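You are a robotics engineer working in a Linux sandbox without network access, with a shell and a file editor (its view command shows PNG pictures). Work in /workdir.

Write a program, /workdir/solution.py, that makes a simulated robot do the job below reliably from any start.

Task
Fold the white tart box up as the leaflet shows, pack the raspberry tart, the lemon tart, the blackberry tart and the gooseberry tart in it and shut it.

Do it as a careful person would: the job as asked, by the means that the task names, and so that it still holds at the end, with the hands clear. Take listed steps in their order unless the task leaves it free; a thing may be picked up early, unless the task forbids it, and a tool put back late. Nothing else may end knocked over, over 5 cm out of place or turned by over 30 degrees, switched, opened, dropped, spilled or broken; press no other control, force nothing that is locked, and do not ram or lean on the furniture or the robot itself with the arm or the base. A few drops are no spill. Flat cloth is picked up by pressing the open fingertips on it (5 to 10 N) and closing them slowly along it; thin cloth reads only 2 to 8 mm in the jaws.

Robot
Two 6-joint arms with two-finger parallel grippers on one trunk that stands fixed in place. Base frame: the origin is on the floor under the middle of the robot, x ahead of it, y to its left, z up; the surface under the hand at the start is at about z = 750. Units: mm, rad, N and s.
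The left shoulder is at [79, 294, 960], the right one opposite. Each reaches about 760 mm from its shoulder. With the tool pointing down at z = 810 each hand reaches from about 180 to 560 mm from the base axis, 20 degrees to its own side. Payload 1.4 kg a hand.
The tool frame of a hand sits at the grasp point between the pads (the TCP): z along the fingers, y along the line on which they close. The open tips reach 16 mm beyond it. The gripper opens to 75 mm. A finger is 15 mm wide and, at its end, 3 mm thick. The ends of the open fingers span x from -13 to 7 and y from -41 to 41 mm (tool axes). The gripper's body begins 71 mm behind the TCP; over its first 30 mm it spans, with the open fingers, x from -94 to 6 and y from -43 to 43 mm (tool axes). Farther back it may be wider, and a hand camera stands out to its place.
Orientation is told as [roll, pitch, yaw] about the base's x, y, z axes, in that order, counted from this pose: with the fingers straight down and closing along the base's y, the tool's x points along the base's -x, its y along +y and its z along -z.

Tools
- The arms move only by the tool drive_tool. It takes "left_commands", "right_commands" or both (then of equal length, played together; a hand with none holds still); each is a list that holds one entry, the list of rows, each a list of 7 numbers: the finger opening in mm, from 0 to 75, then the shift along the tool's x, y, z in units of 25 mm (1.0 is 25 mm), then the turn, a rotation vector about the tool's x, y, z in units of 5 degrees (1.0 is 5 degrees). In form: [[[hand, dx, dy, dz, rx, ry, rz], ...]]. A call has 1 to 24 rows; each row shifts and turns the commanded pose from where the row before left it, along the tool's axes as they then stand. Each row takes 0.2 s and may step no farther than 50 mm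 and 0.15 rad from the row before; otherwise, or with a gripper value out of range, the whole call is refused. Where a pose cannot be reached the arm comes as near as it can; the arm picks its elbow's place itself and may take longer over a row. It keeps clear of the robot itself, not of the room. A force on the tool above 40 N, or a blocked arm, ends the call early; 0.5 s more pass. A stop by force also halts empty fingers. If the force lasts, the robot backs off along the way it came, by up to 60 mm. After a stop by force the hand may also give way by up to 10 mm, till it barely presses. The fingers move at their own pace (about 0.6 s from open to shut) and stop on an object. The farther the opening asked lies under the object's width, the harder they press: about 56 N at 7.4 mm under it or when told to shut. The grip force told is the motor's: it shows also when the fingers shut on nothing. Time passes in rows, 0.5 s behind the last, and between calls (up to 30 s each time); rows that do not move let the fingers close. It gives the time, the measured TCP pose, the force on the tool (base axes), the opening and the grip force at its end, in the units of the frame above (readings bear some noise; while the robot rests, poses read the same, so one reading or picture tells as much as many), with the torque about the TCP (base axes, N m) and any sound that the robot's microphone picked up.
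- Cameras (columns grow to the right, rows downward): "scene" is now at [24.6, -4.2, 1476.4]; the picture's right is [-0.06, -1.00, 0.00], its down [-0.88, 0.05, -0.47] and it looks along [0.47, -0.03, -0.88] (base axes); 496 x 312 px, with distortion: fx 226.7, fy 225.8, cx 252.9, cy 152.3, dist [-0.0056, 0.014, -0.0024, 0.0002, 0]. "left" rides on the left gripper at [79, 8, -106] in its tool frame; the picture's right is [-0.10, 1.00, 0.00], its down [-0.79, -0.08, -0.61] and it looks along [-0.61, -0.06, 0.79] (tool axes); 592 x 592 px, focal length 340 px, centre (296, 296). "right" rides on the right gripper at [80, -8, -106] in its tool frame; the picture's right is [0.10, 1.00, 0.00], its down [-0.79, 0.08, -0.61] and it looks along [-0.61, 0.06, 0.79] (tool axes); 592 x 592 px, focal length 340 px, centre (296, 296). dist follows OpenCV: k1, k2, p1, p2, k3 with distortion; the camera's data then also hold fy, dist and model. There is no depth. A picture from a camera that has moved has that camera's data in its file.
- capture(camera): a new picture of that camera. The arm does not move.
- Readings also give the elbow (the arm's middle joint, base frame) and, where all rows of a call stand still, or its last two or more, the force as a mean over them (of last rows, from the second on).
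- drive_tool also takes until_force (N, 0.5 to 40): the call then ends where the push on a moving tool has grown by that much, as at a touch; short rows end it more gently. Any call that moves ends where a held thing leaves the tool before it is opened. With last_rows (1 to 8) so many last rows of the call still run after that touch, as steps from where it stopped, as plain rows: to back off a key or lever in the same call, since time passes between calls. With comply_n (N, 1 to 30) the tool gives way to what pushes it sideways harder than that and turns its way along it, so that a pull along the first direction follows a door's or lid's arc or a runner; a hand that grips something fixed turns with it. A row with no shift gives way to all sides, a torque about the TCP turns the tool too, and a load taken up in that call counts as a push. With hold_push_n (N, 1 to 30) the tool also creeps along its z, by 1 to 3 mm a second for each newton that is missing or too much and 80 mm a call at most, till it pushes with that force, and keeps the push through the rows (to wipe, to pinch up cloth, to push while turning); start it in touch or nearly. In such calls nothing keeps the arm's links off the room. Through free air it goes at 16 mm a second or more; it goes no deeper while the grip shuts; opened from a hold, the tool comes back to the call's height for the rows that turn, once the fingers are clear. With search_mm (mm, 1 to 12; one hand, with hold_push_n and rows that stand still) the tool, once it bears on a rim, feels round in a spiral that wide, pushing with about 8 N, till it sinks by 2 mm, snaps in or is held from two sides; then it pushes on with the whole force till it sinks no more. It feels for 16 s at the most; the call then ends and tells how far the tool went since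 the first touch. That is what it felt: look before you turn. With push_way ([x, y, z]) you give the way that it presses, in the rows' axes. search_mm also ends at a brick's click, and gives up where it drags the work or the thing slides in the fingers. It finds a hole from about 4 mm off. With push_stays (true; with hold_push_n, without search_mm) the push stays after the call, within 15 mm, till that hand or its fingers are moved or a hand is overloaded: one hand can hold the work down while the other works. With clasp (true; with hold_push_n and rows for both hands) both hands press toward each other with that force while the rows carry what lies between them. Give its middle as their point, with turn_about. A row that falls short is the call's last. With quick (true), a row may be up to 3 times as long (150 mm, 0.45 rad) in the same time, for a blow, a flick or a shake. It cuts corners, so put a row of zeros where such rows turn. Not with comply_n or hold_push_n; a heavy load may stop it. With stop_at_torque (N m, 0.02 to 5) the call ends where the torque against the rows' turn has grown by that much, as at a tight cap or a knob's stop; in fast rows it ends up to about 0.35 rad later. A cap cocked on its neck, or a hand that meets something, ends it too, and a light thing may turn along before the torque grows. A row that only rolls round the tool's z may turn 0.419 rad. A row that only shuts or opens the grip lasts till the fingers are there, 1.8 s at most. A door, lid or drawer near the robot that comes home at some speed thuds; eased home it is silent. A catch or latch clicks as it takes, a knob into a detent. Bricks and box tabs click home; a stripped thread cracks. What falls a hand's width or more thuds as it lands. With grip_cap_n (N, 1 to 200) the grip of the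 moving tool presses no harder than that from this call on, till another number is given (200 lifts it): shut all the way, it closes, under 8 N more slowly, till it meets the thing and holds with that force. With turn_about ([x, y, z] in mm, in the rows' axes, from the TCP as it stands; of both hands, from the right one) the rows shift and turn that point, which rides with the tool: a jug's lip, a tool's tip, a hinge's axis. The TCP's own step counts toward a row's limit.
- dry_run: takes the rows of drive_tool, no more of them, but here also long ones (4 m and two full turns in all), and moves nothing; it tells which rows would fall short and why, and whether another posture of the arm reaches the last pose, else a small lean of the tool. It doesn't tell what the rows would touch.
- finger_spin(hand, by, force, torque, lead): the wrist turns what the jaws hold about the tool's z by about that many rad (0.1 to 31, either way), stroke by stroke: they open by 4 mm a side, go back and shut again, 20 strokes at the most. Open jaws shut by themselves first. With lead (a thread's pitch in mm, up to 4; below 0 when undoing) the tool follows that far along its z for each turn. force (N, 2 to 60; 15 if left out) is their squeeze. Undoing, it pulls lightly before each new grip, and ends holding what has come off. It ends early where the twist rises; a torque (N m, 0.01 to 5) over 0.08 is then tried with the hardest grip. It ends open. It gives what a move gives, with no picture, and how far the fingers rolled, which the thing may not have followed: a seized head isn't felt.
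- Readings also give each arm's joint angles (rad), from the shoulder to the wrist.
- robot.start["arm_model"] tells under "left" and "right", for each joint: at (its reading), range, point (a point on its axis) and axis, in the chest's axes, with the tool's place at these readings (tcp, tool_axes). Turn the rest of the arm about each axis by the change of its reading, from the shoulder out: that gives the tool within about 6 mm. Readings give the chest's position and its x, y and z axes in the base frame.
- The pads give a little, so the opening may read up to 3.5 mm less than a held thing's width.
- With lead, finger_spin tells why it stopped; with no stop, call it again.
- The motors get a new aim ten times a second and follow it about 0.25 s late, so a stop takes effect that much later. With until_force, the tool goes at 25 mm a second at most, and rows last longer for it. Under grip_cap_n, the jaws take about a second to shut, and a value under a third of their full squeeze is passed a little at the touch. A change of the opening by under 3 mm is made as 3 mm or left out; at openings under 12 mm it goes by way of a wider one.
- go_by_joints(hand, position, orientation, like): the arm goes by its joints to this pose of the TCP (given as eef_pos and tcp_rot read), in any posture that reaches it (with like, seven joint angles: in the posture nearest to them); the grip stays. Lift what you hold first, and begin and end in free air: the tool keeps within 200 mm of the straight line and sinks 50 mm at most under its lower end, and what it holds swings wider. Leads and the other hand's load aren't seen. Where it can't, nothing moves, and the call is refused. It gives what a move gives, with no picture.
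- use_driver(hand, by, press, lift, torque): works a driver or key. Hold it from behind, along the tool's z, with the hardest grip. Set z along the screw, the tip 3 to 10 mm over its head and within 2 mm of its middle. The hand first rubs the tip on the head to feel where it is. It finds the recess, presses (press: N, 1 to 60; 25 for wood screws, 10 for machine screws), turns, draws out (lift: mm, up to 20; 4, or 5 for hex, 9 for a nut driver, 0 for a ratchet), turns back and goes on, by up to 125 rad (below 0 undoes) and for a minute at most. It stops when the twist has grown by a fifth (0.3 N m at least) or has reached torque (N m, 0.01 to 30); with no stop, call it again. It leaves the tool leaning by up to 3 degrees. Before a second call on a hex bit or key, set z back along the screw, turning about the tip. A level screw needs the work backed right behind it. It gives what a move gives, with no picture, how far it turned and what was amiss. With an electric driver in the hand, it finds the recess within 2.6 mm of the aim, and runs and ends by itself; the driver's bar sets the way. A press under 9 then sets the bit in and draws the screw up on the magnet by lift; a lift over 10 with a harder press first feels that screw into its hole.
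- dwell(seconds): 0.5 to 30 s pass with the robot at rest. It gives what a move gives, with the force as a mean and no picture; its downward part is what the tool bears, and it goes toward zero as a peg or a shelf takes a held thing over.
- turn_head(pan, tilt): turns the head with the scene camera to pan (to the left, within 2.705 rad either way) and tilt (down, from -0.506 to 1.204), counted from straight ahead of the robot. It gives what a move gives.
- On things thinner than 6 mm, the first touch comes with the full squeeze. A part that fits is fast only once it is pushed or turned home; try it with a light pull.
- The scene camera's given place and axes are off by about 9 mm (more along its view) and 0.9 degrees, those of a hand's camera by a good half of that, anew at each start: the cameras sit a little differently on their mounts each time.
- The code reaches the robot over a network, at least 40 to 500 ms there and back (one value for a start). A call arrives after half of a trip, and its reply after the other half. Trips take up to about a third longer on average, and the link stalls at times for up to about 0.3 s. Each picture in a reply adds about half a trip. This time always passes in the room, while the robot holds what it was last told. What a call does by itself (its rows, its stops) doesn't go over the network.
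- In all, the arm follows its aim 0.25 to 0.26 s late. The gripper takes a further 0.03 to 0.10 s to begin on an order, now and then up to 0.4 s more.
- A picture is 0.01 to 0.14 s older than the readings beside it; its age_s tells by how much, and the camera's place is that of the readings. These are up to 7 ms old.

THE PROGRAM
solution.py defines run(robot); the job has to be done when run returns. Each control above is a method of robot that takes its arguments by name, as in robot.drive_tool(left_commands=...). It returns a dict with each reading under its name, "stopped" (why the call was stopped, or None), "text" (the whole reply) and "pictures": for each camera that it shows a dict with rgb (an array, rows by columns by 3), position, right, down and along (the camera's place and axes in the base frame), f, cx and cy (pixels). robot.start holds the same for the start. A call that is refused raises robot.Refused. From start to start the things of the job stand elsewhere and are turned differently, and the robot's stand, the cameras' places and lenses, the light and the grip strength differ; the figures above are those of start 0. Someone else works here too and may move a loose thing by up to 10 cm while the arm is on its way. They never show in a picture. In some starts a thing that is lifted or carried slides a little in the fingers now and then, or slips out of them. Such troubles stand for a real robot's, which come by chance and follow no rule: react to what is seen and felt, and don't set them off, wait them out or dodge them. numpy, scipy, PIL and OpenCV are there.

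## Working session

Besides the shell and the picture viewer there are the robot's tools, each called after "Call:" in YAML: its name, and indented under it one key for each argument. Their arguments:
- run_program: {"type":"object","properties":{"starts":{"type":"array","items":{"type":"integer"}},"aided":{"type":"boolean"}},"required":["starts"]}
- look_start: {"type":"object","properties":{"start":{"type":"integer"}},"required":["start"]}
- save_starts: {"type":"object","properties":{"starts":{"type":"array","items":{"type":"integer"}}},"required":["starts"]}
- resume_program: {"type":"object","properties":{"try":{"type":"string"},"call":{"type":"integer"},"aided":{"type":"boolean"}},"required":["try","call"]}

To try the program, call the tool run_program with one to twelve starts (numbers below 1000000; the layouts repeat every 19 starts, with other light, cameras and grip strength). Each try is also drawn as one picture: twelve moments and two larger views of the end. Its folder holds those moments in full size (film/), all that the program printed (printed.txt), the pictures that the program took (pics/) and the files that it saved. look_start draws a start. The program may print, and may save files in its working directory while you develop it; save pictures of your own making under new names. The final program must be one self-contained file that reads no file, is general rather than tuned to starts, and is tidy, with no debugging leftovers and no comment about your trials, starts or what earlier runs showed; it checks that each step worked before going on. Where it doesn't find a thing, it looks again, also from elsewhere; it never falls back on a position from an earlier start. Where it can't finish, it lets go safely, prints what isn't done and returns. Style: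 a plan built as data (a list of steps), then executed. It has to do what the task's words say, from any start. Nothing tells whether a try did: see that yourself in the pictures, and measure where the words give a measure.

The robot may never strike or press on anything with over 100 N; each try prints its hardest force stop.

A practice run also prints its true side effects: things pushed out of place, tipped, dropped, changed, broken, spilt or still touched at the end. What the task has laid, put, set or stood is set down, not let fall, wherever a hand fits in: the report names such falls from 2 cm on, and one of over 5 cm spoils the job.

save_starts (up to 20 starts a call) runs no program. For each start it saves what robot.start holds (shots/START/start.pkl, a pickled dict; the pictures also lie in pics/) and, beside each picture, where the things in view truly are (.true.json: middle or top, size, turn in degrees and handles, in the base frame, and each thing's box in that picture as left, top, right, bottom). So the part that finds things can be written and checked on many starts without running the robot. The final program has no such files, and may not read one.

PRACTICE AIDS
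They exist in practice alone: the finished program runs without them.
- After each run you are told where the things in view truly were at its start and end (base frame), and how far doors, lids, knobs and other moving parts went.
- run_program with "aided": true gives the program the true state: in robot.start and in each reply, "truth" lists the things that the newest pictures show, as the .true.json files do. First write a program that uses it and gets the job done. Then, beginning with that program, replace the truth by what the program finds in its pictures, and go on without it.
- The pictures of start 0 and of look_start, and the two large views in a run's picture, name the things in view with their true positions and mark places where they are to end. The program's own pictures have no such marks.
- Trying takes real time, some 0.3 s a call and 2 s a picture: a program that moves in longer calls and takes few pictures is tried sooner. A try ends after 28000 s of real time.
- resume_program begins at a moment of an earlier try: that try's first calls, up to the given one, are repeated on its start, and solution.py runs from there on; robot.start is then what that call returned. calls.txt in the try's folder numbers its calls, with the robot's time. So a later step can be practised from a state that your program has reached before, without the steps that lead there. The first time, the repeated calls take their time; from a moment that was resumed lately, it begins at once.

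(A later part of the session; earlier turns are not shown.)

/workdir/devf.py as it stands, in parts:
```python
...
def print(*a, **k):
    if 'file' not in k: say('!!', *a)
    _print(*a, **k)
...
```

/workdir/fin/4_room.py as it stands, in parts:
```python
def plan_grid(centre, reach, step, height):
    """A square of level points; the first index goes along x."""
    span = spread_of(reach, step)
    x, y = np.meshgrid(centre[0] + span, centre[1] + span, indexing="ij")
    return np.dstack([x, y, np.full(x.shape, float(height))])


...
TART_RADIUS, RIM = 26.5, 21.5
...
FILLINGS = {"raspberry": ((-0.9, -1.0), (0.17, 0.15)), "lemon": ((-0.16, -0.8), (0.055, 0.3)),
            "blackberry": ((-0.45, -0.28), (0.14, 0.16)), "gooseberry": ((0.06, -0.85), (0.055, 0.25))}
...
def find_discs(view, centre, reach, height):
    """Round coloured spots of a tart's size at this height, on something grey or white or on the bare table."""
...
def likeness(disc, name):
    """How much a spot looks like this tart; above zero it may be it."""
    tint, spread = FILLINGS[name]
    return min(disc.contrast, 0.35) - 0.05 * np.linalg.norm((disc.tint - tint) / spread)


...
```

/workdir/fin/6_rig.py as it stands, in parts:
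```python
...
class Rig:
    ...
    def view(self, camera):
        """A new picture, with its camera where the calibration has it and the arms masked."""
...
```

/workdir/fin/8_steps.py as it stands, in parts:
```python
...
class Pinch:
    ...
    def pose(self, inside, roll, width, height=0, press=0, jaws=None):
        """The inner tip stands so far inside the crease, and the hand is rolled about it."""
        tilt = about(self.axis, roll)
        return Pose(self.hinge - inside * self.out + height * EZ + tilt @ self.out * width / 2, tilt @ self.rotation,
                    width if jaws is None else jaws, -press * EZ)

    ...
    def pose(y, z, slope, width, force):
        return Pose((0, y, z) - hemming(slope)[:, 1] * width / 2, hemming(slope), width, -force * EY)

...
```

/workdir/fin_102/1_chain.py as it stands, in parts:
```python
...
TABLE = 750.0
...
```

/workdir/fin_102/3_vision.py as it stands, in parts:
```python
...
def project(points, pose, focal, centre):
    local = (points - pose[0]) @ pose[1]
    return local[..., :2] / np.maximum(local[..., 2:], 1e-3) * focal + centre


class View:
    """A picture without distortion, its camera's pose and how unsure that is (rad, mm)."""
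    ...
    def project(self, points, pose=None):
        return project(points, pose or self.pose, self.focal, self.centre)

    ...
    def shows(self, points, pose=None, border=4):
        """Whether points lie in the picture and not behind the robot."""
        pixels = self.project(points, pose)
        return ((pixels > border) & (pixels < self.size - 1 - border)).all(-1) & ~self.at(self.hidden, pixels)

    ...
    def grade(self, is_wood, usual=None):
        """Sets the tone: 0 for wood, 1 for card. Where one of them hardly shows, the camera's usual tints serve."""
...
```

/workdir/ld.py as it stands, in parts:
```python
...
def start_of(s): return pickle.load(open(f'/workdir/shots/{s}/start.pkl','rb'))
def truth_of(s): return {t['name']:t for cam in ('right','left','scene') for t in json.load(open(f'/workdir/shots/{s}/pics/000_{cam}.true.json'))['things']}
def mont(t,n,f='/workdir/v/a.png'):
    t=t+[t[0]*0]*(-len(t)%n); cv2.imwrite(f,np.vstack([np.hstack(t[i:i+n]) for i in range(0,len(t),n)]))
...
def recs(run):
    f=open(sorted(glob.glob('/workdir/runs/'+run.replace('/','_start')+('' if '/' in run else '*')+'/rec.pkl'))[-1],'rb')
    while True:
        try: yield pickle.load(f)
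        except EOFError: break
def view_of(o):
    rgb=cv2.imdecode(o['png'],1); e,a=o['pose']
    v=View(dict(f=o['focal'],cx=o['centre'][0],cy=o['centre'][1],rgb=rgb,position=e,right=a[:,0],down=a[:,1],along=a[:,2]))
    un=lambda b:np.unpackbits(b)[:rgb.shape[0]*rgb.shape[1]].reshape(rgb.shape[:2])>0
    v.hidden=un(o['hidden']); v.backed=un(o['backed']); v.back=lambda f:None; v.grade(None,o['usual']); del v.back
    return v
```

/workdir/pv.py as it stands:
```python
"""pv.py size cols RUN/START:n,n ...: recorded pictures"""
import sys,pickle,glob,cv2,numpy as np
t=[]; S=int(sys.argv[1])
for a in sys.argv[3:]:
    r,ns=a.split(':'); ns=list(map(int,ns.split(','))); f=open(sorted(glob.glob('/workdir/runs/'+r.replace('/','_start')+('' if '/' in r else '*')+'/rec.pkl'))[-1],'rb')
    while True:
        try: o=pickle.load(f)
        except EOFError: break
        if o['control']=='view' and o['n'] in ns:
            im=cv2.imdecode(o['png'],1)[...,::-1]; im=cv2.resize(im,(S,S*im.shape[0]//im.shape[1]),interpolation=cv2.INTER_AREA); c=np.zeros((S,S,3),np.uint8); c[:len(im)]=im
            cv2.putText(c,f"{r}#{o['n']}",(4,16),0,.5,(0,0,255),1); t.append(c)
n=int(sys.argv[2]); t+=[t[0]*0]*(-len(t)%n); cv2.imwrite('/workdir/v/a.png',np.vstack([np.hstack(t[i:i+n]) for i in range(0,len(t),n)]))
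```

```bash
cd /workdir; python3 pv.py 400 3 103:360,362,388,396,409,481; cat fin/4_room*
```

```text
def plan_grid(centre, reach, step, height):
    """A square of level points; the first index goes along x."""
    span = spread_of(reach, step)
    x, y = np.meshgrid(centre[0] + span, centre[1] + span, indexing="ij")
    return np.dstack([x, y, np.full(x.shape, float(height))])


def opened(mask, size):
    return cv2.morphologyEx(mask.astype(np.uint8), cv2.MORPH_OPEN, np.ones((size, size), np.uint8)) > 0


def best_run(votes, inside):
    """The ends of that stretch round an index whose votes sum highest."""
    total = np.r_[0, np.cumsum(votes)]
    return total[:inside].argmin(), inside + total[inside:].argmax()


class Room:
    """A map of the table top and of what stands on it besides the box."""

    STEP = 5.0
    GROUND = plan_grid((400, -100), 750, STEP, TABLE)

    def __init__(self, view, box, shape):
        pixels, seen = view.project(self.GROUND), view.shows(self.GROUND, border=8)
        card = view.at(cv2.dilate(view.silhouette(box, shape).astype(np.uint8), np.ones((7, 7), np.uint8)), pixels) > 0
        green, blue = np.moveaxis(view.at(view.tint, pixels) - view.wood, -1, 0)
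        contrast = view.white - view.wood
        plain = (np.abs(green - blue * contrast[0] / contrast[1]) < 0.1) & (blue > -0.45) & ~view.at(view.dark, pixels)
        wood = opened(seen & plain & (cv2.medianBlur(blue, 5) < 0.42 * contrast[1]), 4)
        votes = np.select([~seen | card, wood, plain], [0.05, 1.0, -0.25], -1.0)
        row, column = self.cells(box.origin)
        right, left = best_run(votes[row - 20:row + 60].sum(0), column)
        front = best_run(votes[:, right:left].sum(1), row)[0]
        table = np.zeros(wood.shape, bool)
        table[front:, right:left] = True
        self.depth = (distance_transform_edt(table) - distance_transform_edt(~table)) * self.STEP
        self.things = opened(seen & ~wood & ~card & (self.depth > 15), 6)
        self.bare, self.obstacles = table & ~self.things & (self.GROUND[..., 0] < 800), []

    def sort_things(self, sheet, tarts):
        """Takes what lies about the baking sheet and the tarts as low and all else as tall; gives the sheet's middle."""
        def about_it(middle, reach):
            return self.things & (np.linalg.norm(self.GROUND[..., :2] - middle[:2], axis=-1) < reach)

        for _ in range(4):
            low = about_it(sheet, 150)
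            sheet = self.GROUND[low].mean(0) if low.any() else sheet
        low = np.any([low] + [about_it(tart, 140) for tart in tarts if np.linalg.norm(tart - sheet) > 100], 0)
        self.obstacles = [(distance_transform_edt(~part) * self.STEP, TABLE + height)
                          for part, height in ((low, 25), (self.things & ~low, 280)) if part.any()]
        return sheet

    def cells(self, points):
        cells = (points[..., :2] - self.GROUND[0, 0, :2]) / self.STEP + 0.5
        return tuple(np.moveaxis(np.clip(cells, 0, len(self.GROUND) - 1).astype(int), -1, 0))

    def is_wood(self, points):
        return self.bare[self.cells(points)]

    def gap(self, balls):
        """How far balls are from the things on the table."""
        gaps, cells = np.full(balls.shape[:-1], 200.0), self.cells(balls)
        for chart, top in self.obstacles:
            gaps = np.minimum(gaps, np.hypot(chart[cells], np.maximum(balls[..., 2] - top, 0)) - balls[..., 3])
        return gaps.min(-1)


TART_RADIUS, RIM = 26.5, 21.5
# Each filling's green and blue against red, counted from the white card's, and how far the light may change them.
FILLINGS = {"raspberry": ((-0.9, -1.0), (0.17, 0.15)), "lemon": ((-0.16, -0.8), (0.055, 0.3)),
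            "blackberry": ((-0.45, -0.28), (0.14, 0.16)), "gooseberry": ((0.06, -0.85), (0.055, 0.25))}
Disc = namedtuple("Disc", "contrast middle tint")


def find_discs(view, centre, reach, height):
    """Round coloured spots of a tart's size at this height, on something grey or white or on the bare table."""
    step = 2.0 if reach < 150 else 3.0
    points = plan_grid(centre, reach + 40, step, height)
    columns, rows = np.moveaxis(view.project(points).astype(np.float32), -1, 0)
    tint = np.maximum(cv2.remap(view.tint, columns, rows, cv2.INTER_LINEAR) - view.white, -1.1)
    seen, radius = view.shows(points) * 1.0, np.linalg.norm(plan_grid((0, 0), 40, step, 0), axis=-1)

    def mean(image, inner, outer):
        ring = (inner <= radius) & (radius <= outer)
        return cv2.filter2D(image, -1, ring / ring.sum(), borderType=cv2.BORDER_REPLICATE)

    def seen_mean(image, inner, outer):
        return mean(image * seen, inner, outer) / np.maximum(mean(seen, inner, outer), 0.3)

    filling = np.dstack([seen_mean(tint[..., k], 0, 15) for k in (0, 1)])
    wood, colour = view.wood - view.white, np.minimum(np.linalg.norm(tint, axis=-1), 0.7)
    strange = np.minimum(np.linalg.norm((tint - wood) * [2, 1], axis=-1), 0.5) * (colour > 0.25)
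    on_grey, on_wood = (seen_mean(image, 0, 24) - seen_mean(image, 30, 38) for image in (colour, strange))
    contrast = np.maximum(on_grey, 0.7 * on_wood * (seen_mean(colour, 30, 38) > 0.8 * np.linalg.norm(wood)))
    contrast *= (mean(seen, 0, 24) > 0.85) & (np.linalg.norm(points[..., :2] - centre[:2], axis=-1) < reach)
    discs = []
    while len(discs) < 16 and contrast.max() > 0.1:
        best = np.unravel_index(contrast.argmax(), contrast.shape)
        discs.append(Disc(contrast[best], points[best], filling[best]))
        contrast[np.linalg.norm(points - points[best], axis=-1) < 45] = 0
    return discs


def likeness(disc, name):
    """How much a spot looks like this tart; above zero it may be it."""
    tint, spread = FILLINGS[name]
    return min(disc.contrast, 0.35) - 0.05 * np.linalg.norm((disc.tint - tint) / spread)


def name_tarts(discs, last):
    """Shares the tarts' names out among the spots by their colour and by where they were last; gives their middles."""
    worths = np.zeros((len(FILLINGS), len(discs) + len(FILLINGS)))
    for (i, name), (k, disc) in product(enumerate(FILLINGS), enumerate(discs)):
        worths[i, k] = likeness(disc, name) - np.interp(np.linalg.norm((disc.middle - last[name])[:2]), (65, 130, 220), (0, 0.13, 0.35))
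    return {name: discs[k].middle for name, k in zip(FILLINGS, linear_sum_assignment(-worths)[1]) if k < len(discs)}
```

View /workdir/v/a.png

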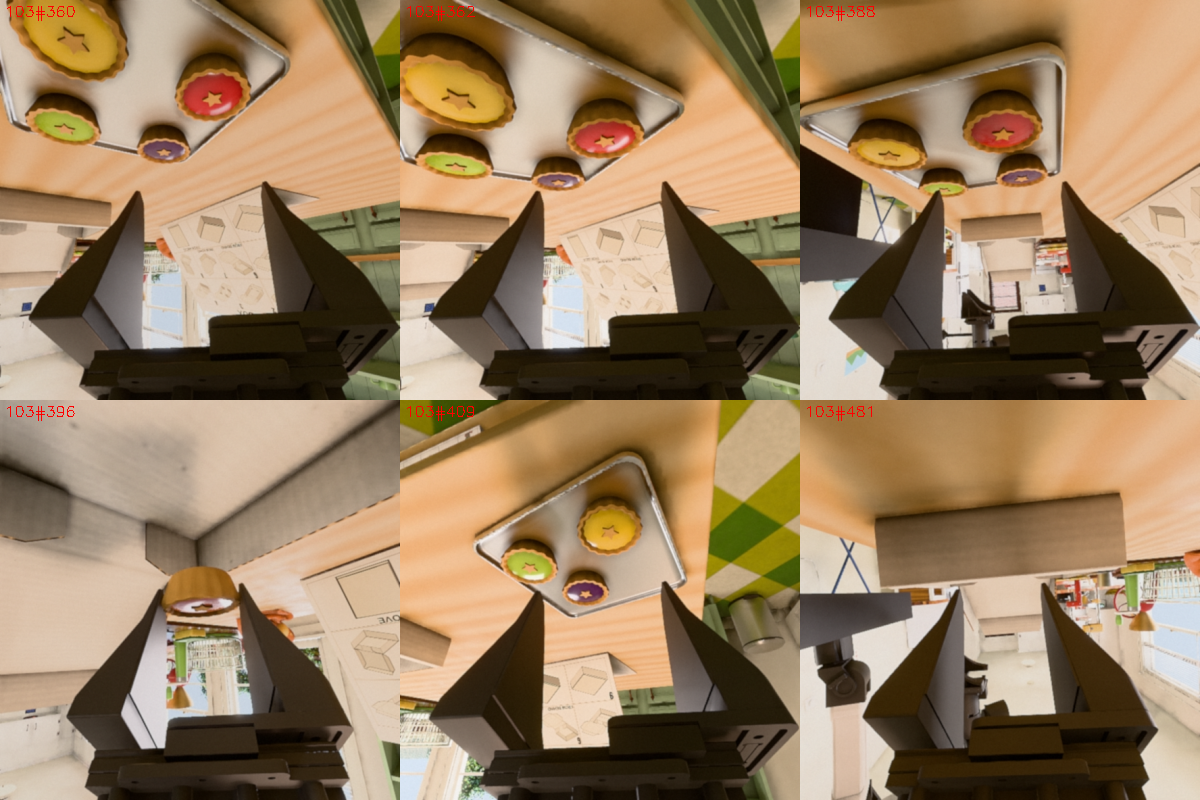

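```bash
cd /workdir; cat > tt7.py <<'E'
from ld import *
def centred(view, middle, inner=(9,17), outer=(21.5,25)):
    points = plan_grid(middle, 48, 1.0, middle[2])
    columns, rows = np.moveaxis(view.project(points).astype(np.float32), -1, 0)
    tint = np.maximum(cv2.remap(view.tint, columns, rows, cv2.INTER_LINEAR) - view.white, -1.1)
    radius = np.linalg.norm(plan_grid((0, 0), 26, 1.0, 0), axis=-1)
    a,b=[(lo<=radius)&(radius<=hi) for lo,hi in (inner,outer)]
    out=[]
    d=cv2.filter2D(tint,-1,a/a.sum()-b/b.sum())[26:-26,26:-26]
    return points[26:-26,26:-26],d,tint
ims=[]
for o in recs('103'):
    if o['control']=='view' and o['camera']!='scene' and o['n'] in (360,362,373,386,388,402,409,411,425,433,435,449,456,458,472,478):
        v=view_of(o); T={k:np.array(t['centre']) for k,t in o['T'].items() if k in FILLINGS}
        line=f"#{o['n']}"
        for k,c in T.items():
            if not v.shows(np.r_[c[:2],TABLE+RIM][None])[0]: continue
            ds=find_discs(v,c,30,TABLE+RIM)
            if not ds: continue
            m=ds[0].middle; pts,d,tint=centred(v,m)
            ang=np.degrees(np.arctan2(np.linalg.norm((m-v.pose[0])[:2]),v.pose[0][2]-m[2]))
            if ang>66: continue
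            s=np.linalg.norm(d*[2,1],axis=-1); b=np.unravel_index(s.argmax(),s.shape)
            line+=f" | {k[0]} a{ang:.0f} {(m-c)[:2].round().astype(int)}{(pts[b]-c)[:2].round().astype(int)} d{np.round(d[b]*100).astype(int)}"
            cols,rows=np.moveaxis(v.project(plan_grid(m,48,.5,m[2])).astype(np.float32),-1,0)
            im=cv2.remap(v.rgb,cols,rows,cv2.INTER_LINEAR)[...,::-1].copy()
            cv2.circle(im,(96,96),53,(255,0,0),1); cv2.circle(im,(2*(b[1]+26),2*(b[0]+26)),40,(0,0,0),1); ims.append(cv2.resize(im,(120,120),interpolation=cv2.INTER_AREA))
        print(line)
mont(ims,10)
E
python3 tt7.py
```

```text
#360 | r a48 [ 2 -4][ 4 -5] d[-62  11] | l a42 [ 4 -4][ -6 -11] d[-15 -64] | b a57 [-12  14][ 1 -3] d[ 6 86] | g a59 [ 2 -4][ 2 -4] d[39 25]
#362 | r a54 [-8  8][ 9 -6] d[-35  36] | l a54 [10 -4][ 1 18] d[-16 -53] | b a65 [-12  20][-12  25] d[-22 -75]
#373 | r a48 [ 0 -4][ 3 -6] d[-61  11] | l a42 [ 4 -4][10  3] d[-15 -64] | b a58 [-12  14][ 1 -4] d[ 5 85] | g a59 [ 2 -4][ 2 -4] d[39 25]
#386 | r a47 [ 2 -4][ 3 -6] d[-58  10] | l a54 [ 4 -4][15 18] d[-15 -44] | b a58 [ 0 20][ 2 -2] d[ 3 84] | g a61 [ 8 18][11 26] d[-28 -59]
#388 | r a58 [ 4 -4][ 5 -6] d[-51  15] | l a64 [ 4 -4][18 18] d[-14 -45] | b a66 [ 0 26][ 2 31] d[-23 -68]
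#402 | r a48 [-10  -8][ -8 -11] d[-67  -1]
#409 | l a41 [ 8 -6][17 -1] d[-10 -46] | b a52 [-10   2][ 6 -8] d[-14  73] | g a47 [-8  4][ 6 -7] d[36 19]
#411 | l a46 [12 -6][20  0] d[-11 -53] | b a57 [-10   6][10 -8] d[-1 77] | g a53 [-6  8][ 9 -6] d[37 38]
#425 | r a47 [-16  -6][-11  -8] d[-80 -31] | l a36 [-14  -4][-13 -15] d[ -8 -59]
#433 | b a39 [ 4 -4][ 4 -5] d[-46 105] | g a22 [4 0][ 4 -3] d[ 32 -18]
#435 | b a46 [ 8 -6][ 6 -6] d[-45 103] | g a27 [8 0][ 6 -4] d[37 -2]
#449 | r a47 [-12  -8][ -8 -10] d[-66  -4] | l a41 [-8 -4][-13   9] d[-12 -55] | b a38 [-8 -6][-9 -8] d[-20 104]
#456 | g a34 [ 8 -4][ 6 -5] d[ 42 -10]
#458 | g a38 [10 -4][ 7 -5] d[43 -7]
#472 | r a41 [-12 -12][ -8 -11] d[-81 -30] | l a24 [-12  -8][-18  -2] d[ -8 -46] | b a43 [-10 -10][ -7 -11] d[-44  82] | g a31 [-8 -8][-7 -8] d[ 44 -18]
#478 | r a25 [ -8 -10][ -7 -10] d[-77 -12] | l a11 [-6 -8][  1 -16] d[ -9 -54] | b a25 [-6 -8][ -6 -11] d[-30  87] | g a14 [-4 -8][-5 -8] d[35  2]
```

View /workdir/v/a.png

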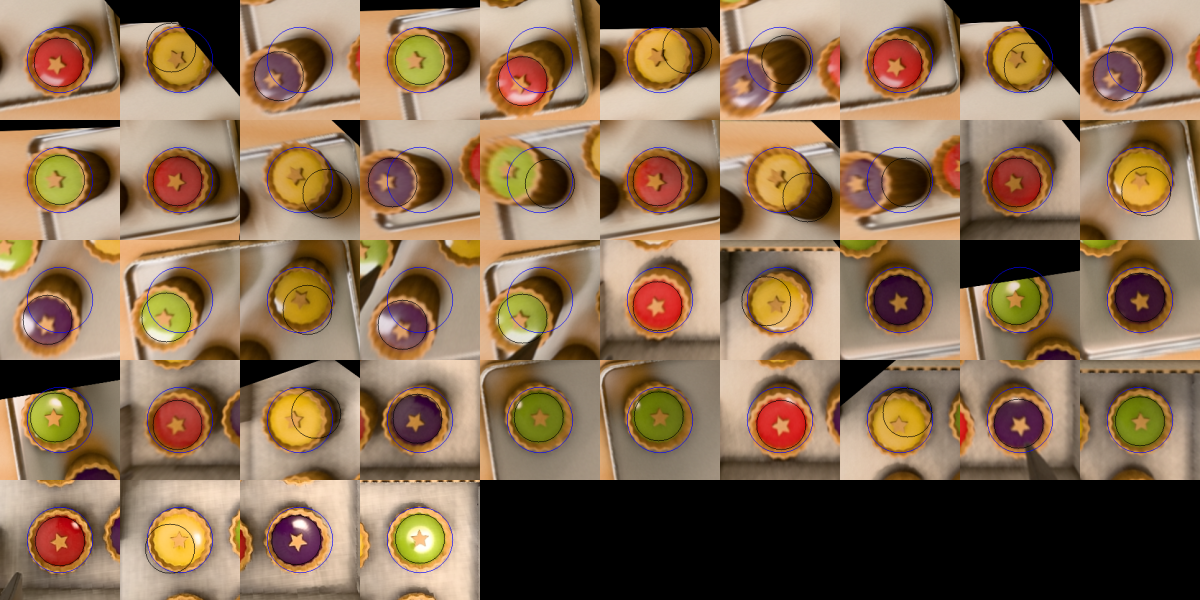

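```bash
cd /workdir; cat > tt7.py <<'E'
from ld import *
def centred(view, middle, R=20, eps=0.002):
    points = plan_grid(middle, 50, 1.0, middle[2])
    columns, rows = np.moveaxis(view.project(points).astype(np.float32), -1, 0)
    image = cv2.GaussianBlur(np.log(cv2.remap(view.rgb, columns, rows, cv2.INTER_LINEAR) + np.float32(25)), (0, 0), 0.7)
    slopes = np.gradient(image, axis=0) + 1j * np.gradient(image, axis=1)
    edges = (slopes ** 2).sum(2) / ((np.abs(slopes) ** 2).sum(2) + eps) * view.shows(points)
    offsets = plan_grid((0, 0), 24, 1.0, 0) @ [1, 1j, 0]
    ring = np.exp(-2j * np.angle(offsets) - (np.abs(offsets) - R) ** 2 / 2)
    s = (cv2.filter2D(edges.real, -1, ring.real) - cv2.filter2D(edges.imag, -1, ring.imag))[24:-24,24:-24] / np.abs(ring).sum()
    b=np.unravel_index(s.argmax(),s.shape)
    s2=s.copy(); s2[max(0,b[0]-5):b[0]+6,max(0,b[1]-5):b[1]+6]=0
    return points[24:-24,24:-24][b],s.max(),s2.max()
ims=[]
for o in recs('103'):
    if o['control']=='view' and o['camera']!='scene' and o['n'] in (360,362,373,386,388,402,409,411,425,433,435,449,456,458,472,478):
        v=view_of(o); T={k:np.array(t['centre']) for k,t in o['T'].items() if k in FILLINGS}
        line=f"#{o['n']}"
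        for k,c in T.items():
            if not v.shows(np.r_[c[:2],TABLE+RIM][None])[0]: continue
            ds=find_discs(v,c,30,TABLE+RIM)
            if not ds: continue
            m=ds[0].middle; p,s,s2=centred(v,m,float(sys.argv[1]))
            ang=np.degrees(np.arctan2(np.linalg.norm((m-v.pose[0])[:2]),v.pose[0][2]-m[2]))
            if ang>66: continue
            line+=f" | {k[0]} a{ang:.0f} {(p-c)[:2].round().astype(int)} {s:.2f}/{s2:.2f} R{max((17,18,19,20,21,22),key=lambda R:centred(v,m,R)[1])}"
        print(line)
E
python3 tt7.py 19.5
```

```text
#360 | r a48 [ 4 -5] 0.69/0.63 R22 | l a42 [ 3 -6] 0.67/0.52 R19 | b a57 [ 2 -4] 0.71/0.55 R22 | g a59 [ 2 -4] 0.69/0.57 R21
#362 | r a54 [ 8 -6] 0.72/0.64 R20 | l a54 [ 7 -4] 0.76/0.49 R20 | b a65 [ 6 -5] 0.69/0.53 R20
#373 | r a48 [ 4 -6] 0.69/0.61 R22 | l a42 [ 3 -7] 0.68/0.49 R19 | b a58 [ 2 -5] 0.70/0.55 R22 | g a59 [ 2 -3] 0.69/0.56 R21
#386 | r a47 [ 4 -4] 0.76/0.66 R20 | l a54 [ 2 -5] 0.73/0.56 R20 | b a58 [ 2 -3] 0.78/0.47 R20 | g a61 [ 2 -4] 0.65/0.46 R21
#388 | r a58 [ 5 -3] 0.71/0.49 R20 | l a64 [ 5 -4] 0.78/0.44 R20 | b a66 [3 0] 0.67/0.48 R20
#402 | r a48 [ -9 -10] 0.76/0.58 R20
#409 | l a41 [ 9 -7] 0.65/0.51 R22 | b a52 [ 7 -9] 0.70/0.51 R22 | g a47 [  8 -13] 0.59/0.58 R21
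#411 | l a46 [13 -7] 0.64/0.46 R21 | b a57 [11 -9] 0.71/0.47 R22 | g a53 [ 8 -7] 0.58/0.58 R22
#425 | r a47 [-13  -7] 0.85/0.62 R20 | l a36 [-6 -9] 0.66/0.61 R22
#433 | b a39 [ 4 -5] 0.82/0.60 R21 | g a22 [ 8 -5] 0.56/0.47 R21
#435 | b a46 [ 7 -6] 0.84/0.59 R20 | g a27 [ 7 -5] 0.65/0.58 R21
#449 | r a47 [-9 -8] 0.77/0.63 R20 | l a41 [-9 -7] 0.76/0.68 R18 | b a38 [-8 -9] 0.84/0.65 R20
#456 | g a34 [ 4 -7] 0.59/0.51 R22
#458 | g a38 [ 6 -7] 0.56/0.51 R22
#472 | r a41 [ -9 -11] 0.75/0.61 R21 | l a24 [-8 -8] 0.75/0.66 R20 | b a43 [ -9 -11] 0.76/0.51 R21 | g a31 [-8 -9] 0.68/0.52 R22
#478 | r a25 [ -9 -10] 0.75/0.54 R21 | l a11 [-4 -8] 0.78/0.61 R19 | b a25 [ -6 -12] 0.80/0.53 R20 | g a14 [ -2 -11] 0.71/0.63 R22
```

```bash
cd /workdir; cat > tt8.py <<'E'
from ld import *
src=open('tt7.py').read().split('ims=[]')[0]; exec(src)
S=[]
for o in recs('103'):
    if o['control']=='view' and o['camera']!='scene' and o['n'] in (360,362,373,386,388,402,409,411,425,433,435,449,456,458,472,478):
        v=view_of(o); T={k:np.array(t['centre']) for k,t in o['T'].items() if k in FILLINGS}
        for k,c in T.items():
            if not v.shows(np.r_[c[:2],TABLE+RIM][None])[0]: continue
            ds=find_discs(v,c,30,TABLE+RIM)
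            if ds and np.degrees(np.arctan2(np.linalg.norm((c-v.pose[0])[:2]),v.pose[0][2]-c[2]-9))<62: S.append((v,ds[0].middle,k))
n0=len(S)
for s in range(19):
    st=start_of(s); T=truth_of(s)
    for cam in ('left','right'):
        v=View(st['pictures'][cam]); 
        try: v.grade(lambda p:(np.abs(p[...,0]-440)<200)&(np.abs(p[...,1])<450),None)
        except Exception as e: continue
        for k in FILLINGS:
            c=np.array(T[k+' tart']['centre']); c[2]=TABLE+RIM
            if v.shows(c[None],border=50)[0] and v.project(c[None])[0,1]<240:
                ds=[d for d in find_discs(v,c,40,TABLE+RIM) if likeness(d,k)>0]
                if ds: S.append((v,ds[0].middle,k))
print(n0,len(S))
for R in (20,20.7,21.4):
  for eps in (.002,.006,.015,.04):
    r=np.array([(lambda p,a,b:(a/b,np.linalg.norm(p-m)))(*centred(v,m,R,eps)) for v,m,k in S])
    print(R,eps,np.percentile(r[:n0,0],[0,10,50]).round(2).tolist(),np.percentile(r[n0:,0],[0,10,50]).round(2).tolist(),np.sort(r[n0:,1])[-5:].round())
E
python3 tt8.py
```

```text
40 73
20 0.002 [1.04, 1.12, 1.26] [1.03, 1.1, 1.31] [7. 7. 7. 8. 8.]
20 0.006 [1.05, 1.12, 1.31] [1.04, 1.07, 1.32] [7. 7. 7. 8. 9.]
20 0.015 [1.02, 1.1, 1.27] [1.0, 1.02, 1.3] [7. 7. 7. 8. 9.]
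20 0.04 [1.02, 1.1, 1.25] [1.0, 1.06, 1.29] [8. 8. 8. 8. 9.]
20.7 0.002 [1.07, 1.1, 1.22] [1.06, 1.1, 1.27] [5. 6. 7. 7. 9.]
20.7 0.006 [1.03, 1.12, 1.27] [1.04, 1.13, 1.3] [5. 6. 7. 8. 9.]
20.7 0.015 [1.04, 1.13, 1.27] [1.02, 1.08, 1.36] [6. 7. 7. 8. 9.]
20.7 0.04 [1.02, 1.07, 1.28] [1.01, 1.07, 1.33] [7. 7. 7. 8. 9.]
21.4 0.002 [1.01, 1.05, 1.14] [1.05, 1.14, 1.24] [5. 5. 5. 5. 5.]
21.4 0.006 [1.01, 1.05, 1.19] [1.04, 1.19, 1.28] [5. 5. 6. 6. 8.]
21.4 0.015 [1.04, 1.09, 1.24] [1.04, 1.15, 1.27] [5. 5. 6. 6. 8.]
21.4 0.04 [1.06, 1.08, 1.23] [1.03, 1.1, 1.29] [6. 6. 6. 6. 8.]
```

```bash
cd /workdir; python3 - <<'E'
s=open('tt8.py').read().split('for R in')[0]; exec(s)
src=open('tt7.py').read().split('ims=[]')[0].replace("ring = np.exp(-2j * np.angle(offsets) - (np.abs(offsets) - R) ** 2 / 2)","ring = np.exp(-2j * np.angle(offsets))*np.interp(np.abs(offsets),*R)").replace('24','28').replace('middle, 50','middle, 54').replace('from ld import *','')
exec(src)
for R in (((18.5,20.7,23),(0,1,0)),((18.5,20.7,23,26,28),(0,1,.3,.6,0)),((18,20,26,28),(0,1,1,0)),((12,14,17,18.5,20.7,23,26,28),(0,-.3,-.3,0,1,.3,.6,0)),((18.5,20.7,22.5,24,26,28),(0,1,0,0,.7,0))):
  for eps in (.004,):
    r=np.array([(lambda p,a,b:(a/b,np.linalg.norm(p-m)))(*centred(v,m,R,eps)) for v,m,k in S])
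    print(R,eps,np.percentile(r[:n0,0],[0,10,50]).round(2).tolist(),np.percentile(r[n0:,0],[0,10,50]).round(2).tolist(),np.sort(r[n0:,1])[-5:].round())
E
```

```text
40 73
((18.5, 20.7, 23), (0, 1, 0)) 0.004 [1.05, 1.09, 1.24] [1.06, 1.12, 1.29] [5. 6. 7. 8. 9.]
((18.5, 20.7, 23, 26, 28), (0, 1, 0.3, 0.6, 0)) 0.004 [1.1, 1.16, 1.24] [1.14, 1.2, 1.31] [4. 4. 4. 5. 5.]
((18, 20, 26, 28), (0, 1, 1, 0)) 0.004 [1.08, 1.15, 1.21] [1.13, 1.2, 1.28] [4. 4. 4. 5. 5.]
((12, 14, 17, 18.5, 20.7, 23, 26, 28), (0, -0.3, -0.3, 0, 1, 0.3, 0.6, 0)) 0.004 [1.05, 1.21, 1.31] [1.11, 1.24, 1.39] [4. 4. 4. 5. 5.]
((18.5, 20.7, 22.5, 24, 26, 28), (0, 1, 0, 0, 0.7, 0)) 0.004 [1.15, 1.21, 1.3] [1.1, 1.19, 1.34] [4. 4. 4. 5. 5.]
```

```bash
cd /workdir; grep -n "glance\|\.sight(\|survey(\|inspect(" fin/*; cat fin/7_holds*
```

```text
fin/6_rig.py:218:    def glance(self, hand, reach=15, swing=4):
fin/6_rig.py:221:            self.sight(hand, reach, swing)
fin/6_rig.py:246:    def inspect(self, unsure, reach=45, swing=12):
fin/6_rig.py:254:                return self.sight(hand, reach, swing, unsure)
fin/6_rig.py:255:        self.survey(unsure)
fin/6_rig.py:257:    def survey(self, unsure=None, reach=140, swing=35):
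fin/7_holds.py:61:    rig.glance(hand, 25, 6)
fin/7_holds.py:170:        rig.glance(option.hand, 40, 10)
fin/8_steps.py:29:            find_tarts(rig, rig.survey(reach=260, swing=swing))
fin/8_steps.py:54:    rig.survey()
fin/8_steps.py:76:    view = rig.survey()
fin/8_steps.py:82:    find_tarts(rig, rig.survey(reach=10, swing=2))
fin/8_steps.py:135:    rig.glance(hand, 12, 3)
fin/8_steps.py:185:    rig.sight(hand)
fin/8_steps.py:187:    rig.inspect({side: (0, 64)})
fin/8_steps.py:201:    rig.inspect({side: (44, 100)})
fin/8_steps.py:251:    rig.inspect(dict.fromkeys(ears, (-14, 14)))
fin/8_steps.py:285:    rig.inspect({wall: (0, 60)})
fin/8_steps.py:412:    rig.inspect({name: (0, 110)})
fin/8_steps.py:518:    find_tarts(rig, rig.survey())
fin/8_steps.py:531:    find_tarts(rig, rig.survey())
fin/8_steps.py:532:    rig.inspect({})
fin/8_steps.py:563:        if not rig.glance(hand):
fin/8_steps.py:565:            rig.sight(hand, 110, 25)
fin/8_steps.py:594:    rig.inspect({})
fin/8_steps.py:667:    rig.glance("left")
fin/8_steps.py:693:    rig.inspect({"lid": (20, 96), "back wall": (40, 92)})
fin/9_plan.py:46:            rig.survey(unsure)
fin/9_plan.py:47:            rig.inspect(unsure, 20, 6)
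# ---------------------------------------------------------------- holding and placing the box

GRIP_DEPTH = 27
ON_TABLE = np.array([(x, y, 0) for x, y in oblong(-90, 90, -120, 120)])
BASE = np.array([(x, y, 0) for x, y in oblong(-75, 75, -90, 70)])


class Grip:
    """A hold on a panel's faces: where along its crease, how far from it, the fingers' lean and which way round."""

    def __init__(self, name, along, depth, lean, flip):
        panel = PANELS[name]
        self.name, self.along, self.depth, self.lean, self.flip = name, along, depth, lean, flip
        self.tip = panel.hinge + panel.axis * along + panel.out * depth
        ahead, across = -panel.out * cos(lean) - panel.axis * sin(lean), EZ * flip
        self.rotation = np.c_[np.cross(across, ahead), across, ahead]

    def on(self, shape, width=0, press=0):
        return Pose(shape.point(self.name, self.tip), shape.places[self.name][0] @ self.rotation, width, -press * EZ)

    def around(self, shape, held, width):
        """Open jaws that stand as for the shape held, but with the panel as it is between them."""
        panel = PANELS[self.name]
        middle = self.tip + panel.out * (panel.length - self.depth) / 2
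        return self.on(held, width).but(shift=shape.point(self.name, middle) - held.point(self.name, middle))


def grips(name, alongs, leans, depth=GRIP_DEPTH):
    return [Grip(name, along, depth, lean, flip) for along, lean, flip in product(alongs, leans, (1, -1))]


def blend(first, last, share):
    return Shape({name: first[name] + (last[name] - first[name]) * share for name in PANELS})


def grip_options(shape, candidates, stages, width, cost=0.0, hand="right"):
    """Ways to take a panel and lead it through the stages; each has the poses to come, to hold and to leave."""
    name = candidates[0].name
    paths = []
    for grip in candidates:
        around = grip.around(shape, stages[0], width)
        paths.append([around.back(55), around] + [grip.on(stage) for stage in stages] + [grip.on(stages[-1], 34).back(45)])
    balls = np.array([[pose.balls() for pose in path] for path in paths])
    coming = np.minimum(shape.gap(balls[:, :2]).min(1), shape.gap((balls[:, 0] + 2 * balls[:, 1]) / 3))
    holding = np.min([stage.gap(balls[:, 2 + i], family(name)) for i, stage in enumerate(stages)], 0)
    return [Option(hand, cost + abs(grip.lean) % 90 / 25 + abs(grip.along) / 40 + max(0, 10 - before) + 2 * max(0, 3 - after),
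                   path, (grip, stages))
            for grip, path, before, after in zip(candidates, paths, coming, holding) if before > 2 and after > -3]


def choose(rig, options, places=None):
    if not options:
        raise Trouble("there is no room for the hand")
    return options[rig.worth(places or [rig.box], options).min(0).argmax()]


def take(rig, option):
    """Takes hold of a panel, and checks that the card is in the jaws."""
    hand, grip, (hover, around, held), planned = option.hand, option.detail[0], option.poses[:3], rig.shape
    rig.travel(hand, hover)
    rig.glance(hand, 25, 6)
    seen = planned.but({name: rig.shape[name] for name in ("back wall", "lid")})
    rig.arms[hand].offset = rig.arms[hand].offset - rig.box.rotation @ (grip.on(seen).tip - grip.on(planned).tip)
    rig.go(hand, hover, around, speed=10)
    rig.go(hand, around.but(width=20), around.but(width=20), around.toward(held, 0.3).but(width=14),
           around.toward(held, 0.6).but(width=0), held, speed=8, rest=4, cap=200)
    for squeeze in (45, 34):
        if rig.reply[hand + "_gripper_force"] < 30:
            rig.go(hand, held, rest=3, cap=squeeze)
    if not 1.0 < rig.width(hand) < 6.0:
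        raise Trouble(f"the {grip.name} is not in the jaws")
    rig.arms[hand].holding = True


def leave(rig, hand, pose, width=40):
    rig.go(hand, pose, speed=15)
    rig.arms[hand].holding = False
    rig.go(hand, pose.but(width=14), pose.but(width=width), pose.but(width=width), pose.but(width=width).back(55), speed=15)


def lead(rig, hand, grip, first, last, step, press=0):
    """Turns the panel in the jaws from one shape of the card to another."""
    count = int(abs(last[grip.name] - first[grip.name]) / step) + 2
    rig.go(hand, *(grip.on(blend(first, last, share), press=press) for share in np.linspace(0, 1, count)), speed=15)


def between(first, last, share):
    return Frame(*(first.values + (last.values - first.values) * share))


def carry(rig, hand, place):
    """Slides the box to a place by the wall that is in the jaws."""
    if place.distance(rig.box) > 1:
        held = rig.goal(hand).but(push=np.zeros(3))
        path = [held.seen_from(rig.box, between(rig.box, place, share)) for share in np.linspace(0.2, 1, 5)]
        rig.go(hand, *path, speed=12, spin=3, rest=1)
        rig.box = place


def free_space(rig, places, ground):
    """How clear of other things the card lies at each place, and how far these points of it are on the table."""
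    points = rig.shape.edges()[0][::3]
    balls = np.array([np.c_[place.world(points), np.zeros(len(points))] for place in places])
    depth = rig.room.depth[rig.room.cells(np.array([place.world(ground) for place in places]))].min(1)
    return np.min([rig.room.gap(balls) - 8, body_gap(balls), depth], 0)


def best_place(rig, demands, hint, pull=0.02, ground=ON_TABLE):
    """A place for the box at which each list of options has a good one: where it is, or else near the hint."""
    if not all(demands):
        raise Trouble("there is no room for the hand")
    hint = Frame(*hint)
    places = [Frame(*(hint.values + change))
              for change in product(spread_of(120, 15), spread_of(175, 25), spread_of(40, 8))]
    halfway = free_space(rig, [between(rig.box, place, 0.5) for place in places], ground)
    space = np.minimum(free_space(rig, places, ground), halfway + 8)
    losses = pull * np.array([place.distance(hint) for place in places]) + np.maximum(0, 12 - space) * np.where(space < 0, 3, 1)

    def worth(place):
        worths = [rig.worth([place], options).max() for options in demands]
        return min(worths) + 0.1 * (np.mean(worths) - min(worths))

    bound = min(AT_EASE - min(option.cost for option in options) for options in demands)
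    off_table = max(0, -rig.room.depth[rig.room.cells(rig.box.world(ground))].min())
    best, top = rig.box, worth(rig.box) - pull * rig.box.distance(hint) - 3 * off_table + 5
    for i in np.argsort(losses)[:1500]:
        if bound - losses[i] <= top:
            break
        if (score := worth(places[i]) - losses[i]) > top:
            best, top = places[i], score
    return best


def side_options(rig, sides, leans=range(-40, 41, 20)):
    """Ways to take the box by a side wall that stands."""
    depth, options = GRIP_DEPTH + 8 * bool(rig.packed), []
    for side in sides:
        if rig.shape[side] > 30:
            options += grip_options(rig.shape, grips(side, (-45, -20, 0, 20, 45), leans, depth),
                                    [rig.shape.but({side: 90})], 56, abs(rig.shape[side] - 90) / 10)
    return options


def let_side_go(rig, hand, grip):
    """Opens the jaws on a side wall while they follow it to where it springs."""
    if rig.shape[grip.name] > 70:
        return leave(rig, hand, grip.on(rig.shape))
    rig.arms[hand].holding = False
    held, around = rig.goal(hand), grip.around(rig.shape, rig.shape.but({grip.name: 90}), 50)
    rig.go(hand, *(held.toward(around, share).but(width=width) for share, width in ((0.3, 0), (0.6, 6), (0.9, 10), (1, 14))),
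           around, around, around.back(45), speed=15)


def bring(rig, place):
    """Moves the box to a place, with a new hold on the way if need be."""
    for _ in range(3):
        if place.distance(rig.box) < 20:
            return
        options = side_options(rig, SIDES)
        options += [option._replace(hand="left", cost=option.cost + 6) for option in options]
        for share in (1, 0.65, 0.35):
            goal = between(rig.box, place, share)
            option = choose(rig, options, [rig.box, goal])
            if rig.comfort([rig.box, goal], [option]).min() > 4:
                break
        rig.park(OTHER[option.hand])
        take(rig, option)
        carry(rig, option.hand, goal)
        let_side_go(rig, option.hand, option.detail[0])
        rig.glance(option.hand, 40, 10)


def arrange(rig, demands, hint, pull=0.02, ground=ON_TABLE):
    bring(rig, best_place(rig, demands, hint, pull, ground))


def take_side_to(rig, options, hint, pull=0.02):
    """Takes a side wall and slides the box by it to where the option goes well; gives that option."""
    place = best_place(rig, [options], hint, pull)
    there = rig.worth([place], options)[0]
    here = rig.worth([rig.box], [option._replace(poses=option.poses[:3]) for option in options])[0]
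    if np.minimum(here, there).max() < min(there.max() - 4, 8):
        bring(rig, place)
        here = rig.worth([rig.box], [option._replace(poses=option.poses[:3]) for option in options])[0]
    option = options[np.minimum(here, there).argmax()]
    rig.park(OTHER[option.hand])
    take(rig, option)
    carry(rig, option.hand, place)
    return option


def arm_balls(rig, option):
    """The balls of an arm at each pose of an option."""
    arm, poses = rig.arms[option.hand], [pose.seen_from(WORLD, rig.box) for pose in option.poses]
    rotations = np.array([pose.rotation for pose in poses])
    q = arm.chain.postures(WORLD.world([pose.tip for pose in poses]) - rotations @ TIP, rotations)
    return arm.balls(q - arm.errors[:6], max(pose.width for pose in poses))


def beside(rig, options, busy, part=slice(None)):
    """The best option among those that stay clear of the other arm, which goes through the option busy."""
    theirs = arm_balls(rig, busy).reshape(-1, 4)
    gaps = [gap_between(arm_balls(rig, option)[part], theirs).min() - 25 for option in options]
    scores = np.min([rig.comfort([rig.box], options)[0], gaps, np.full(len(options), AT_EASE)], 0)
    return options[(scores - [option.cost for option in options]).argmax()]


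def pin(rig, option, force):
    """Holds the card down with the finger tips."""
    hover, spot = option.poses
    if np.linalg.norm(rig.goal(option.hand).tip - spot.tip) > 12 or not rig.goal(option.hand).push.any():
        unpin(rig, option.hand)
        rig.travel(option.hand, hover)
        rig.go(option.hand, spot.but(shift=15 * EZ), speed=15)
        rig.go(option.hand, spot, spot.but(push=-force * EZ), speed=6, rest=1)


def unpin(rig, hand, lift=45):
    if rig.goal(hand).push.any():
        pose = rig.goal(hand).but(push=np.zeros(3))
        rig.go(hand, pose, pose.but(shift=lift * EZ), speed=12)
```

```bash
cd /workdir; sed -n 138,174p fin/3_vision*; cat ed.py; sed -n 1,33p fin/8_steps*; sed -n 72,137p fin/2_card*
```

```text
        steps = profile[:, :-12] - profile[:, 12:]
        best, height = steps.argmax(1), steps.max(1)
        inner = profile[np.arange(len(best)), best]
        weight = np.clip(height / 0.45, 0, 1) * (height > 0.12) * (inner > 0.25) * (best > 0) * (best < steps.shape[1] - 1)
        return self.pixels + self.across * offsets[6:-6][best][:, None], weight


class Fit:
    """The card's place and folds and the camera's pose, fitted to the card's edges in a picture.

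    slack tells how unsure the place is (mm, mm, degrees), loose how unsure the named creases are (degrees).
    """

    def __init__(self, view, box, shape, slack, loose=(), skip=()):
        self.view, self.pose, self.box, self.shape = view, view.pose, box, shape
        self.loose, self.skip = dict(loose), skip
        self.first = np.r_[box.values, [shape[name] for name in self.loose]]
        self.prior = np.r_[slack, list(self.loose.values()), view.spread] ** -2.0
        self.covariance, self.share, self.length = np.diag(1 / self.prior), 0.0, 0.0

    def support(self):
        """The length of outline that is seen, less what should be seen and isn't and less for a far move."""
        moved = self.departure(0)[:3] ** 2 @ self.prior[:3]
        return self.length * (2.5 - 1.5 / max(self.share, 0.1)) - 40 * moved

    def departure(self, change):
        """How far all unknowns have come from their first guesses."""
        own = np.r_[self.box.values, np.array([self.shape[name] for name in self.loose]) + change] - self.first
        return np.r_[own, rotvec(self.pose[1] @ self.view.pose[1].T), self.pose[0] - self.view.pose[0]]

    def motions(self, outline):
        """How each loose crease moves each sample."""
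        motions = np.zeros(outline.points.shape + (len(self.loose),))
        for k, name in enumerate(self.loose):
            motions[..., k] = self.shape.motion(name, outline.points, outline.owners)
        return motions

import glob
def rep(a,b):
    fs=[f for f in glob.glob('/workdir/fin/[0-9]*.py') if a in open(f).read()]
    assert len(fs)==1 and open(fs[0]).read().count(a)==1,(len(fs),a[:70])
    s=open(fs[0]).read(); open(fs[0],'w').write(s.replace(a,b))
def redef(name,text):
    """replaces a top-level def/class or a method (name='    def x')"""
    import re
    ind=len(name)-len(name.lstrip()); pat=re.compile(r'^'+re.escape(name)+r'\b.*?(?=^\n+^ {0,%d}\S|\Z)'%ind,re.S|re.M)
    fs=[f for f in glob.glob('/workdir/fin/[0-9]*.py') if pat.search(open(f).read())]; assert len(fs)==1,(name,fs)
    s=open(fs[0]).read(); assert len(pat.findall(s))==1,name
    open(fs[0],'w').write(pat.sub(lambda m:text.strip('\n')+'\n',s))
# ---------------------------------------------------------------- getting ready


def find_tarts(rig, view):
    """Finds the baking sheet and the tarts that are not packed yet in the head's picture."""
    discs = [disc for disc in find_discs(view, np.array([420, 0]), 450, TABLE + RIM)
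             if rig.room.depth[rig.room.cells(disc.middle)] > -20]

    def tarts_round(middle):
        near = [disc for disc in discs if np.linalg.norm(disc.middle - middle) < 135]
        return sum(max(likeness(disc, name) for disc in near) for name in FILLINGS)

    if rig.sheet is None:
        if not discs:
            raise Trouble("there are no tarts to be seen")
        rig.sheet = rig.room.sort_things(max((disc.middle for disc in discs), key=tarts_round), [])
        rig.tarts = {}
    seen = name_tarts(discs, dict.fromkeys(FILLINGS, rig.sheet) | rig.all_tarts())
    rig.tarts |= {name: middle for name, middle in seen.items() if name not in rig.packed}


def find_things(rig):
    """Finds the flat blank, the table and the tarts."""
    rig.park(*HANDS)
    for pan, swing in ((-0.1, 60), (-0.35, 180), (0.15, 180)):
        rig.call("turn_head", pan=pan, tilt=1.1)
        rig.room = rig.eye = rig.sheet = None
        with suppress(Trouble):
            find_tarts(rig, rig.survey(reach=260, swing=swing))
            if len(rig.tarts) == len(FILLINGS):
                return
    raise Trouble("the blank and the four tarts are not all to be seen")


def family(name):
    """A panel and all that hang on it."""
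    return [name] + [kin for child, panel in PANELS.items() if panel.parent == name for kin in family(child)]


def rest_after(angle):
    """The angle that a crease springs back to when it has been held at this one."""
    return max(0.0, 0.64 * (angle - 12))


class Shape:
    """The card with its creases at given angles in degrees."""

    def __init__(self, angles):
        self.angles = {name: float(angles.get(name, 0.0)) for name in PANELS}
        self.places = {"base": (np.eye(3), np.zeros(3))}
        for name, panel in PANELS.items():
            if panel.parent:
                rotation, shift = self.places[panel.parent]
                fold = about(panel.axis, self.angles[name])
                self.places[name] = rotation @ fold, rotation @ (panel.hinge - fold @ panel.hinge) + shift

    def __getitem__(self, name):
        return self.angles[name]

    def but(self, changes):
        return Shape({**self.angles, **changes})

    def point(self, name, flat):
        """Where a point of the flat blank has got to."""
        rotation, shift = self.places[name]
        return np.asarray(flat, float) @ rotation.T + shift

    def shaded(self, eye):
        """The panels that turn a steep outer face to this point. In the table's light such a face may look like wood."""
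        return [name for name, (rotation, shift) in self.places.items()
                if (eye - shift) @ rotation[:, 2] < 0 and rotation[2, 2] > -0.5 and name != "inner wall"]

    def solids(self, names):
        """The corners of the two faces of each piece of these panels."""
        for name in names:
            for piece in PANELS[name].pieces:
                yield [self.point(name, np.c_[piece, np.full(len(piece), z)]) for z in (0.0, CARD)]

    def edges(self):
        """For all edge samples: the point, the way out of the panel and the panel's normal."""
        parts = [(self.point(name, panel.samples[:, 0]), panel.samples[:, 1] @ self.places[name][0].T,
                  np.tile(self.places[name][0][:, 2], (len(panel.samples), 1))) for name, panel in PANELS.items()]
        return [np.concatenate(part) for part in zip(*parts)]

    def motion(self, crease, points, owners):
        """How points of the card move for a degree more at a crease."""
        panel = PANELS[crease]
        way = np.cross(self.places[crease][0] @ panel.axis, points - self.point(crease, panel.hinge))
        return np.radians(way) * np.isin(owners, family(crease))[:, None]

    def gap(self, balls, skip=()):
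        """The least distance of balls from the table and from the panels that are not skipped."""
        kept = [i for i, name in enumerate(PIECES) if name not in skip]
        rotations, shifts = map(np.array, zip(*(self.places[PIECES[i]] for i in kept)))
        local = (balls[..., None, :, :3] - shifts[:, None]) @ rotations
        edges = PIECE_EDGES[kept]
        beside = (local[..., :2] @ edges[..., :2].transpose(0, 2, 1) - edges[:, None, :, 2]).max(-1)
        apart = np.hypot(np.maximum(beside, 0), np.maximum(np.abs(local[..., 2] - CARD / 2) - CARD / 2, 0))
        return (np.minimum(apart.min(-2), balls[..., 2]) - balls[..., 3]).min(-1)
```

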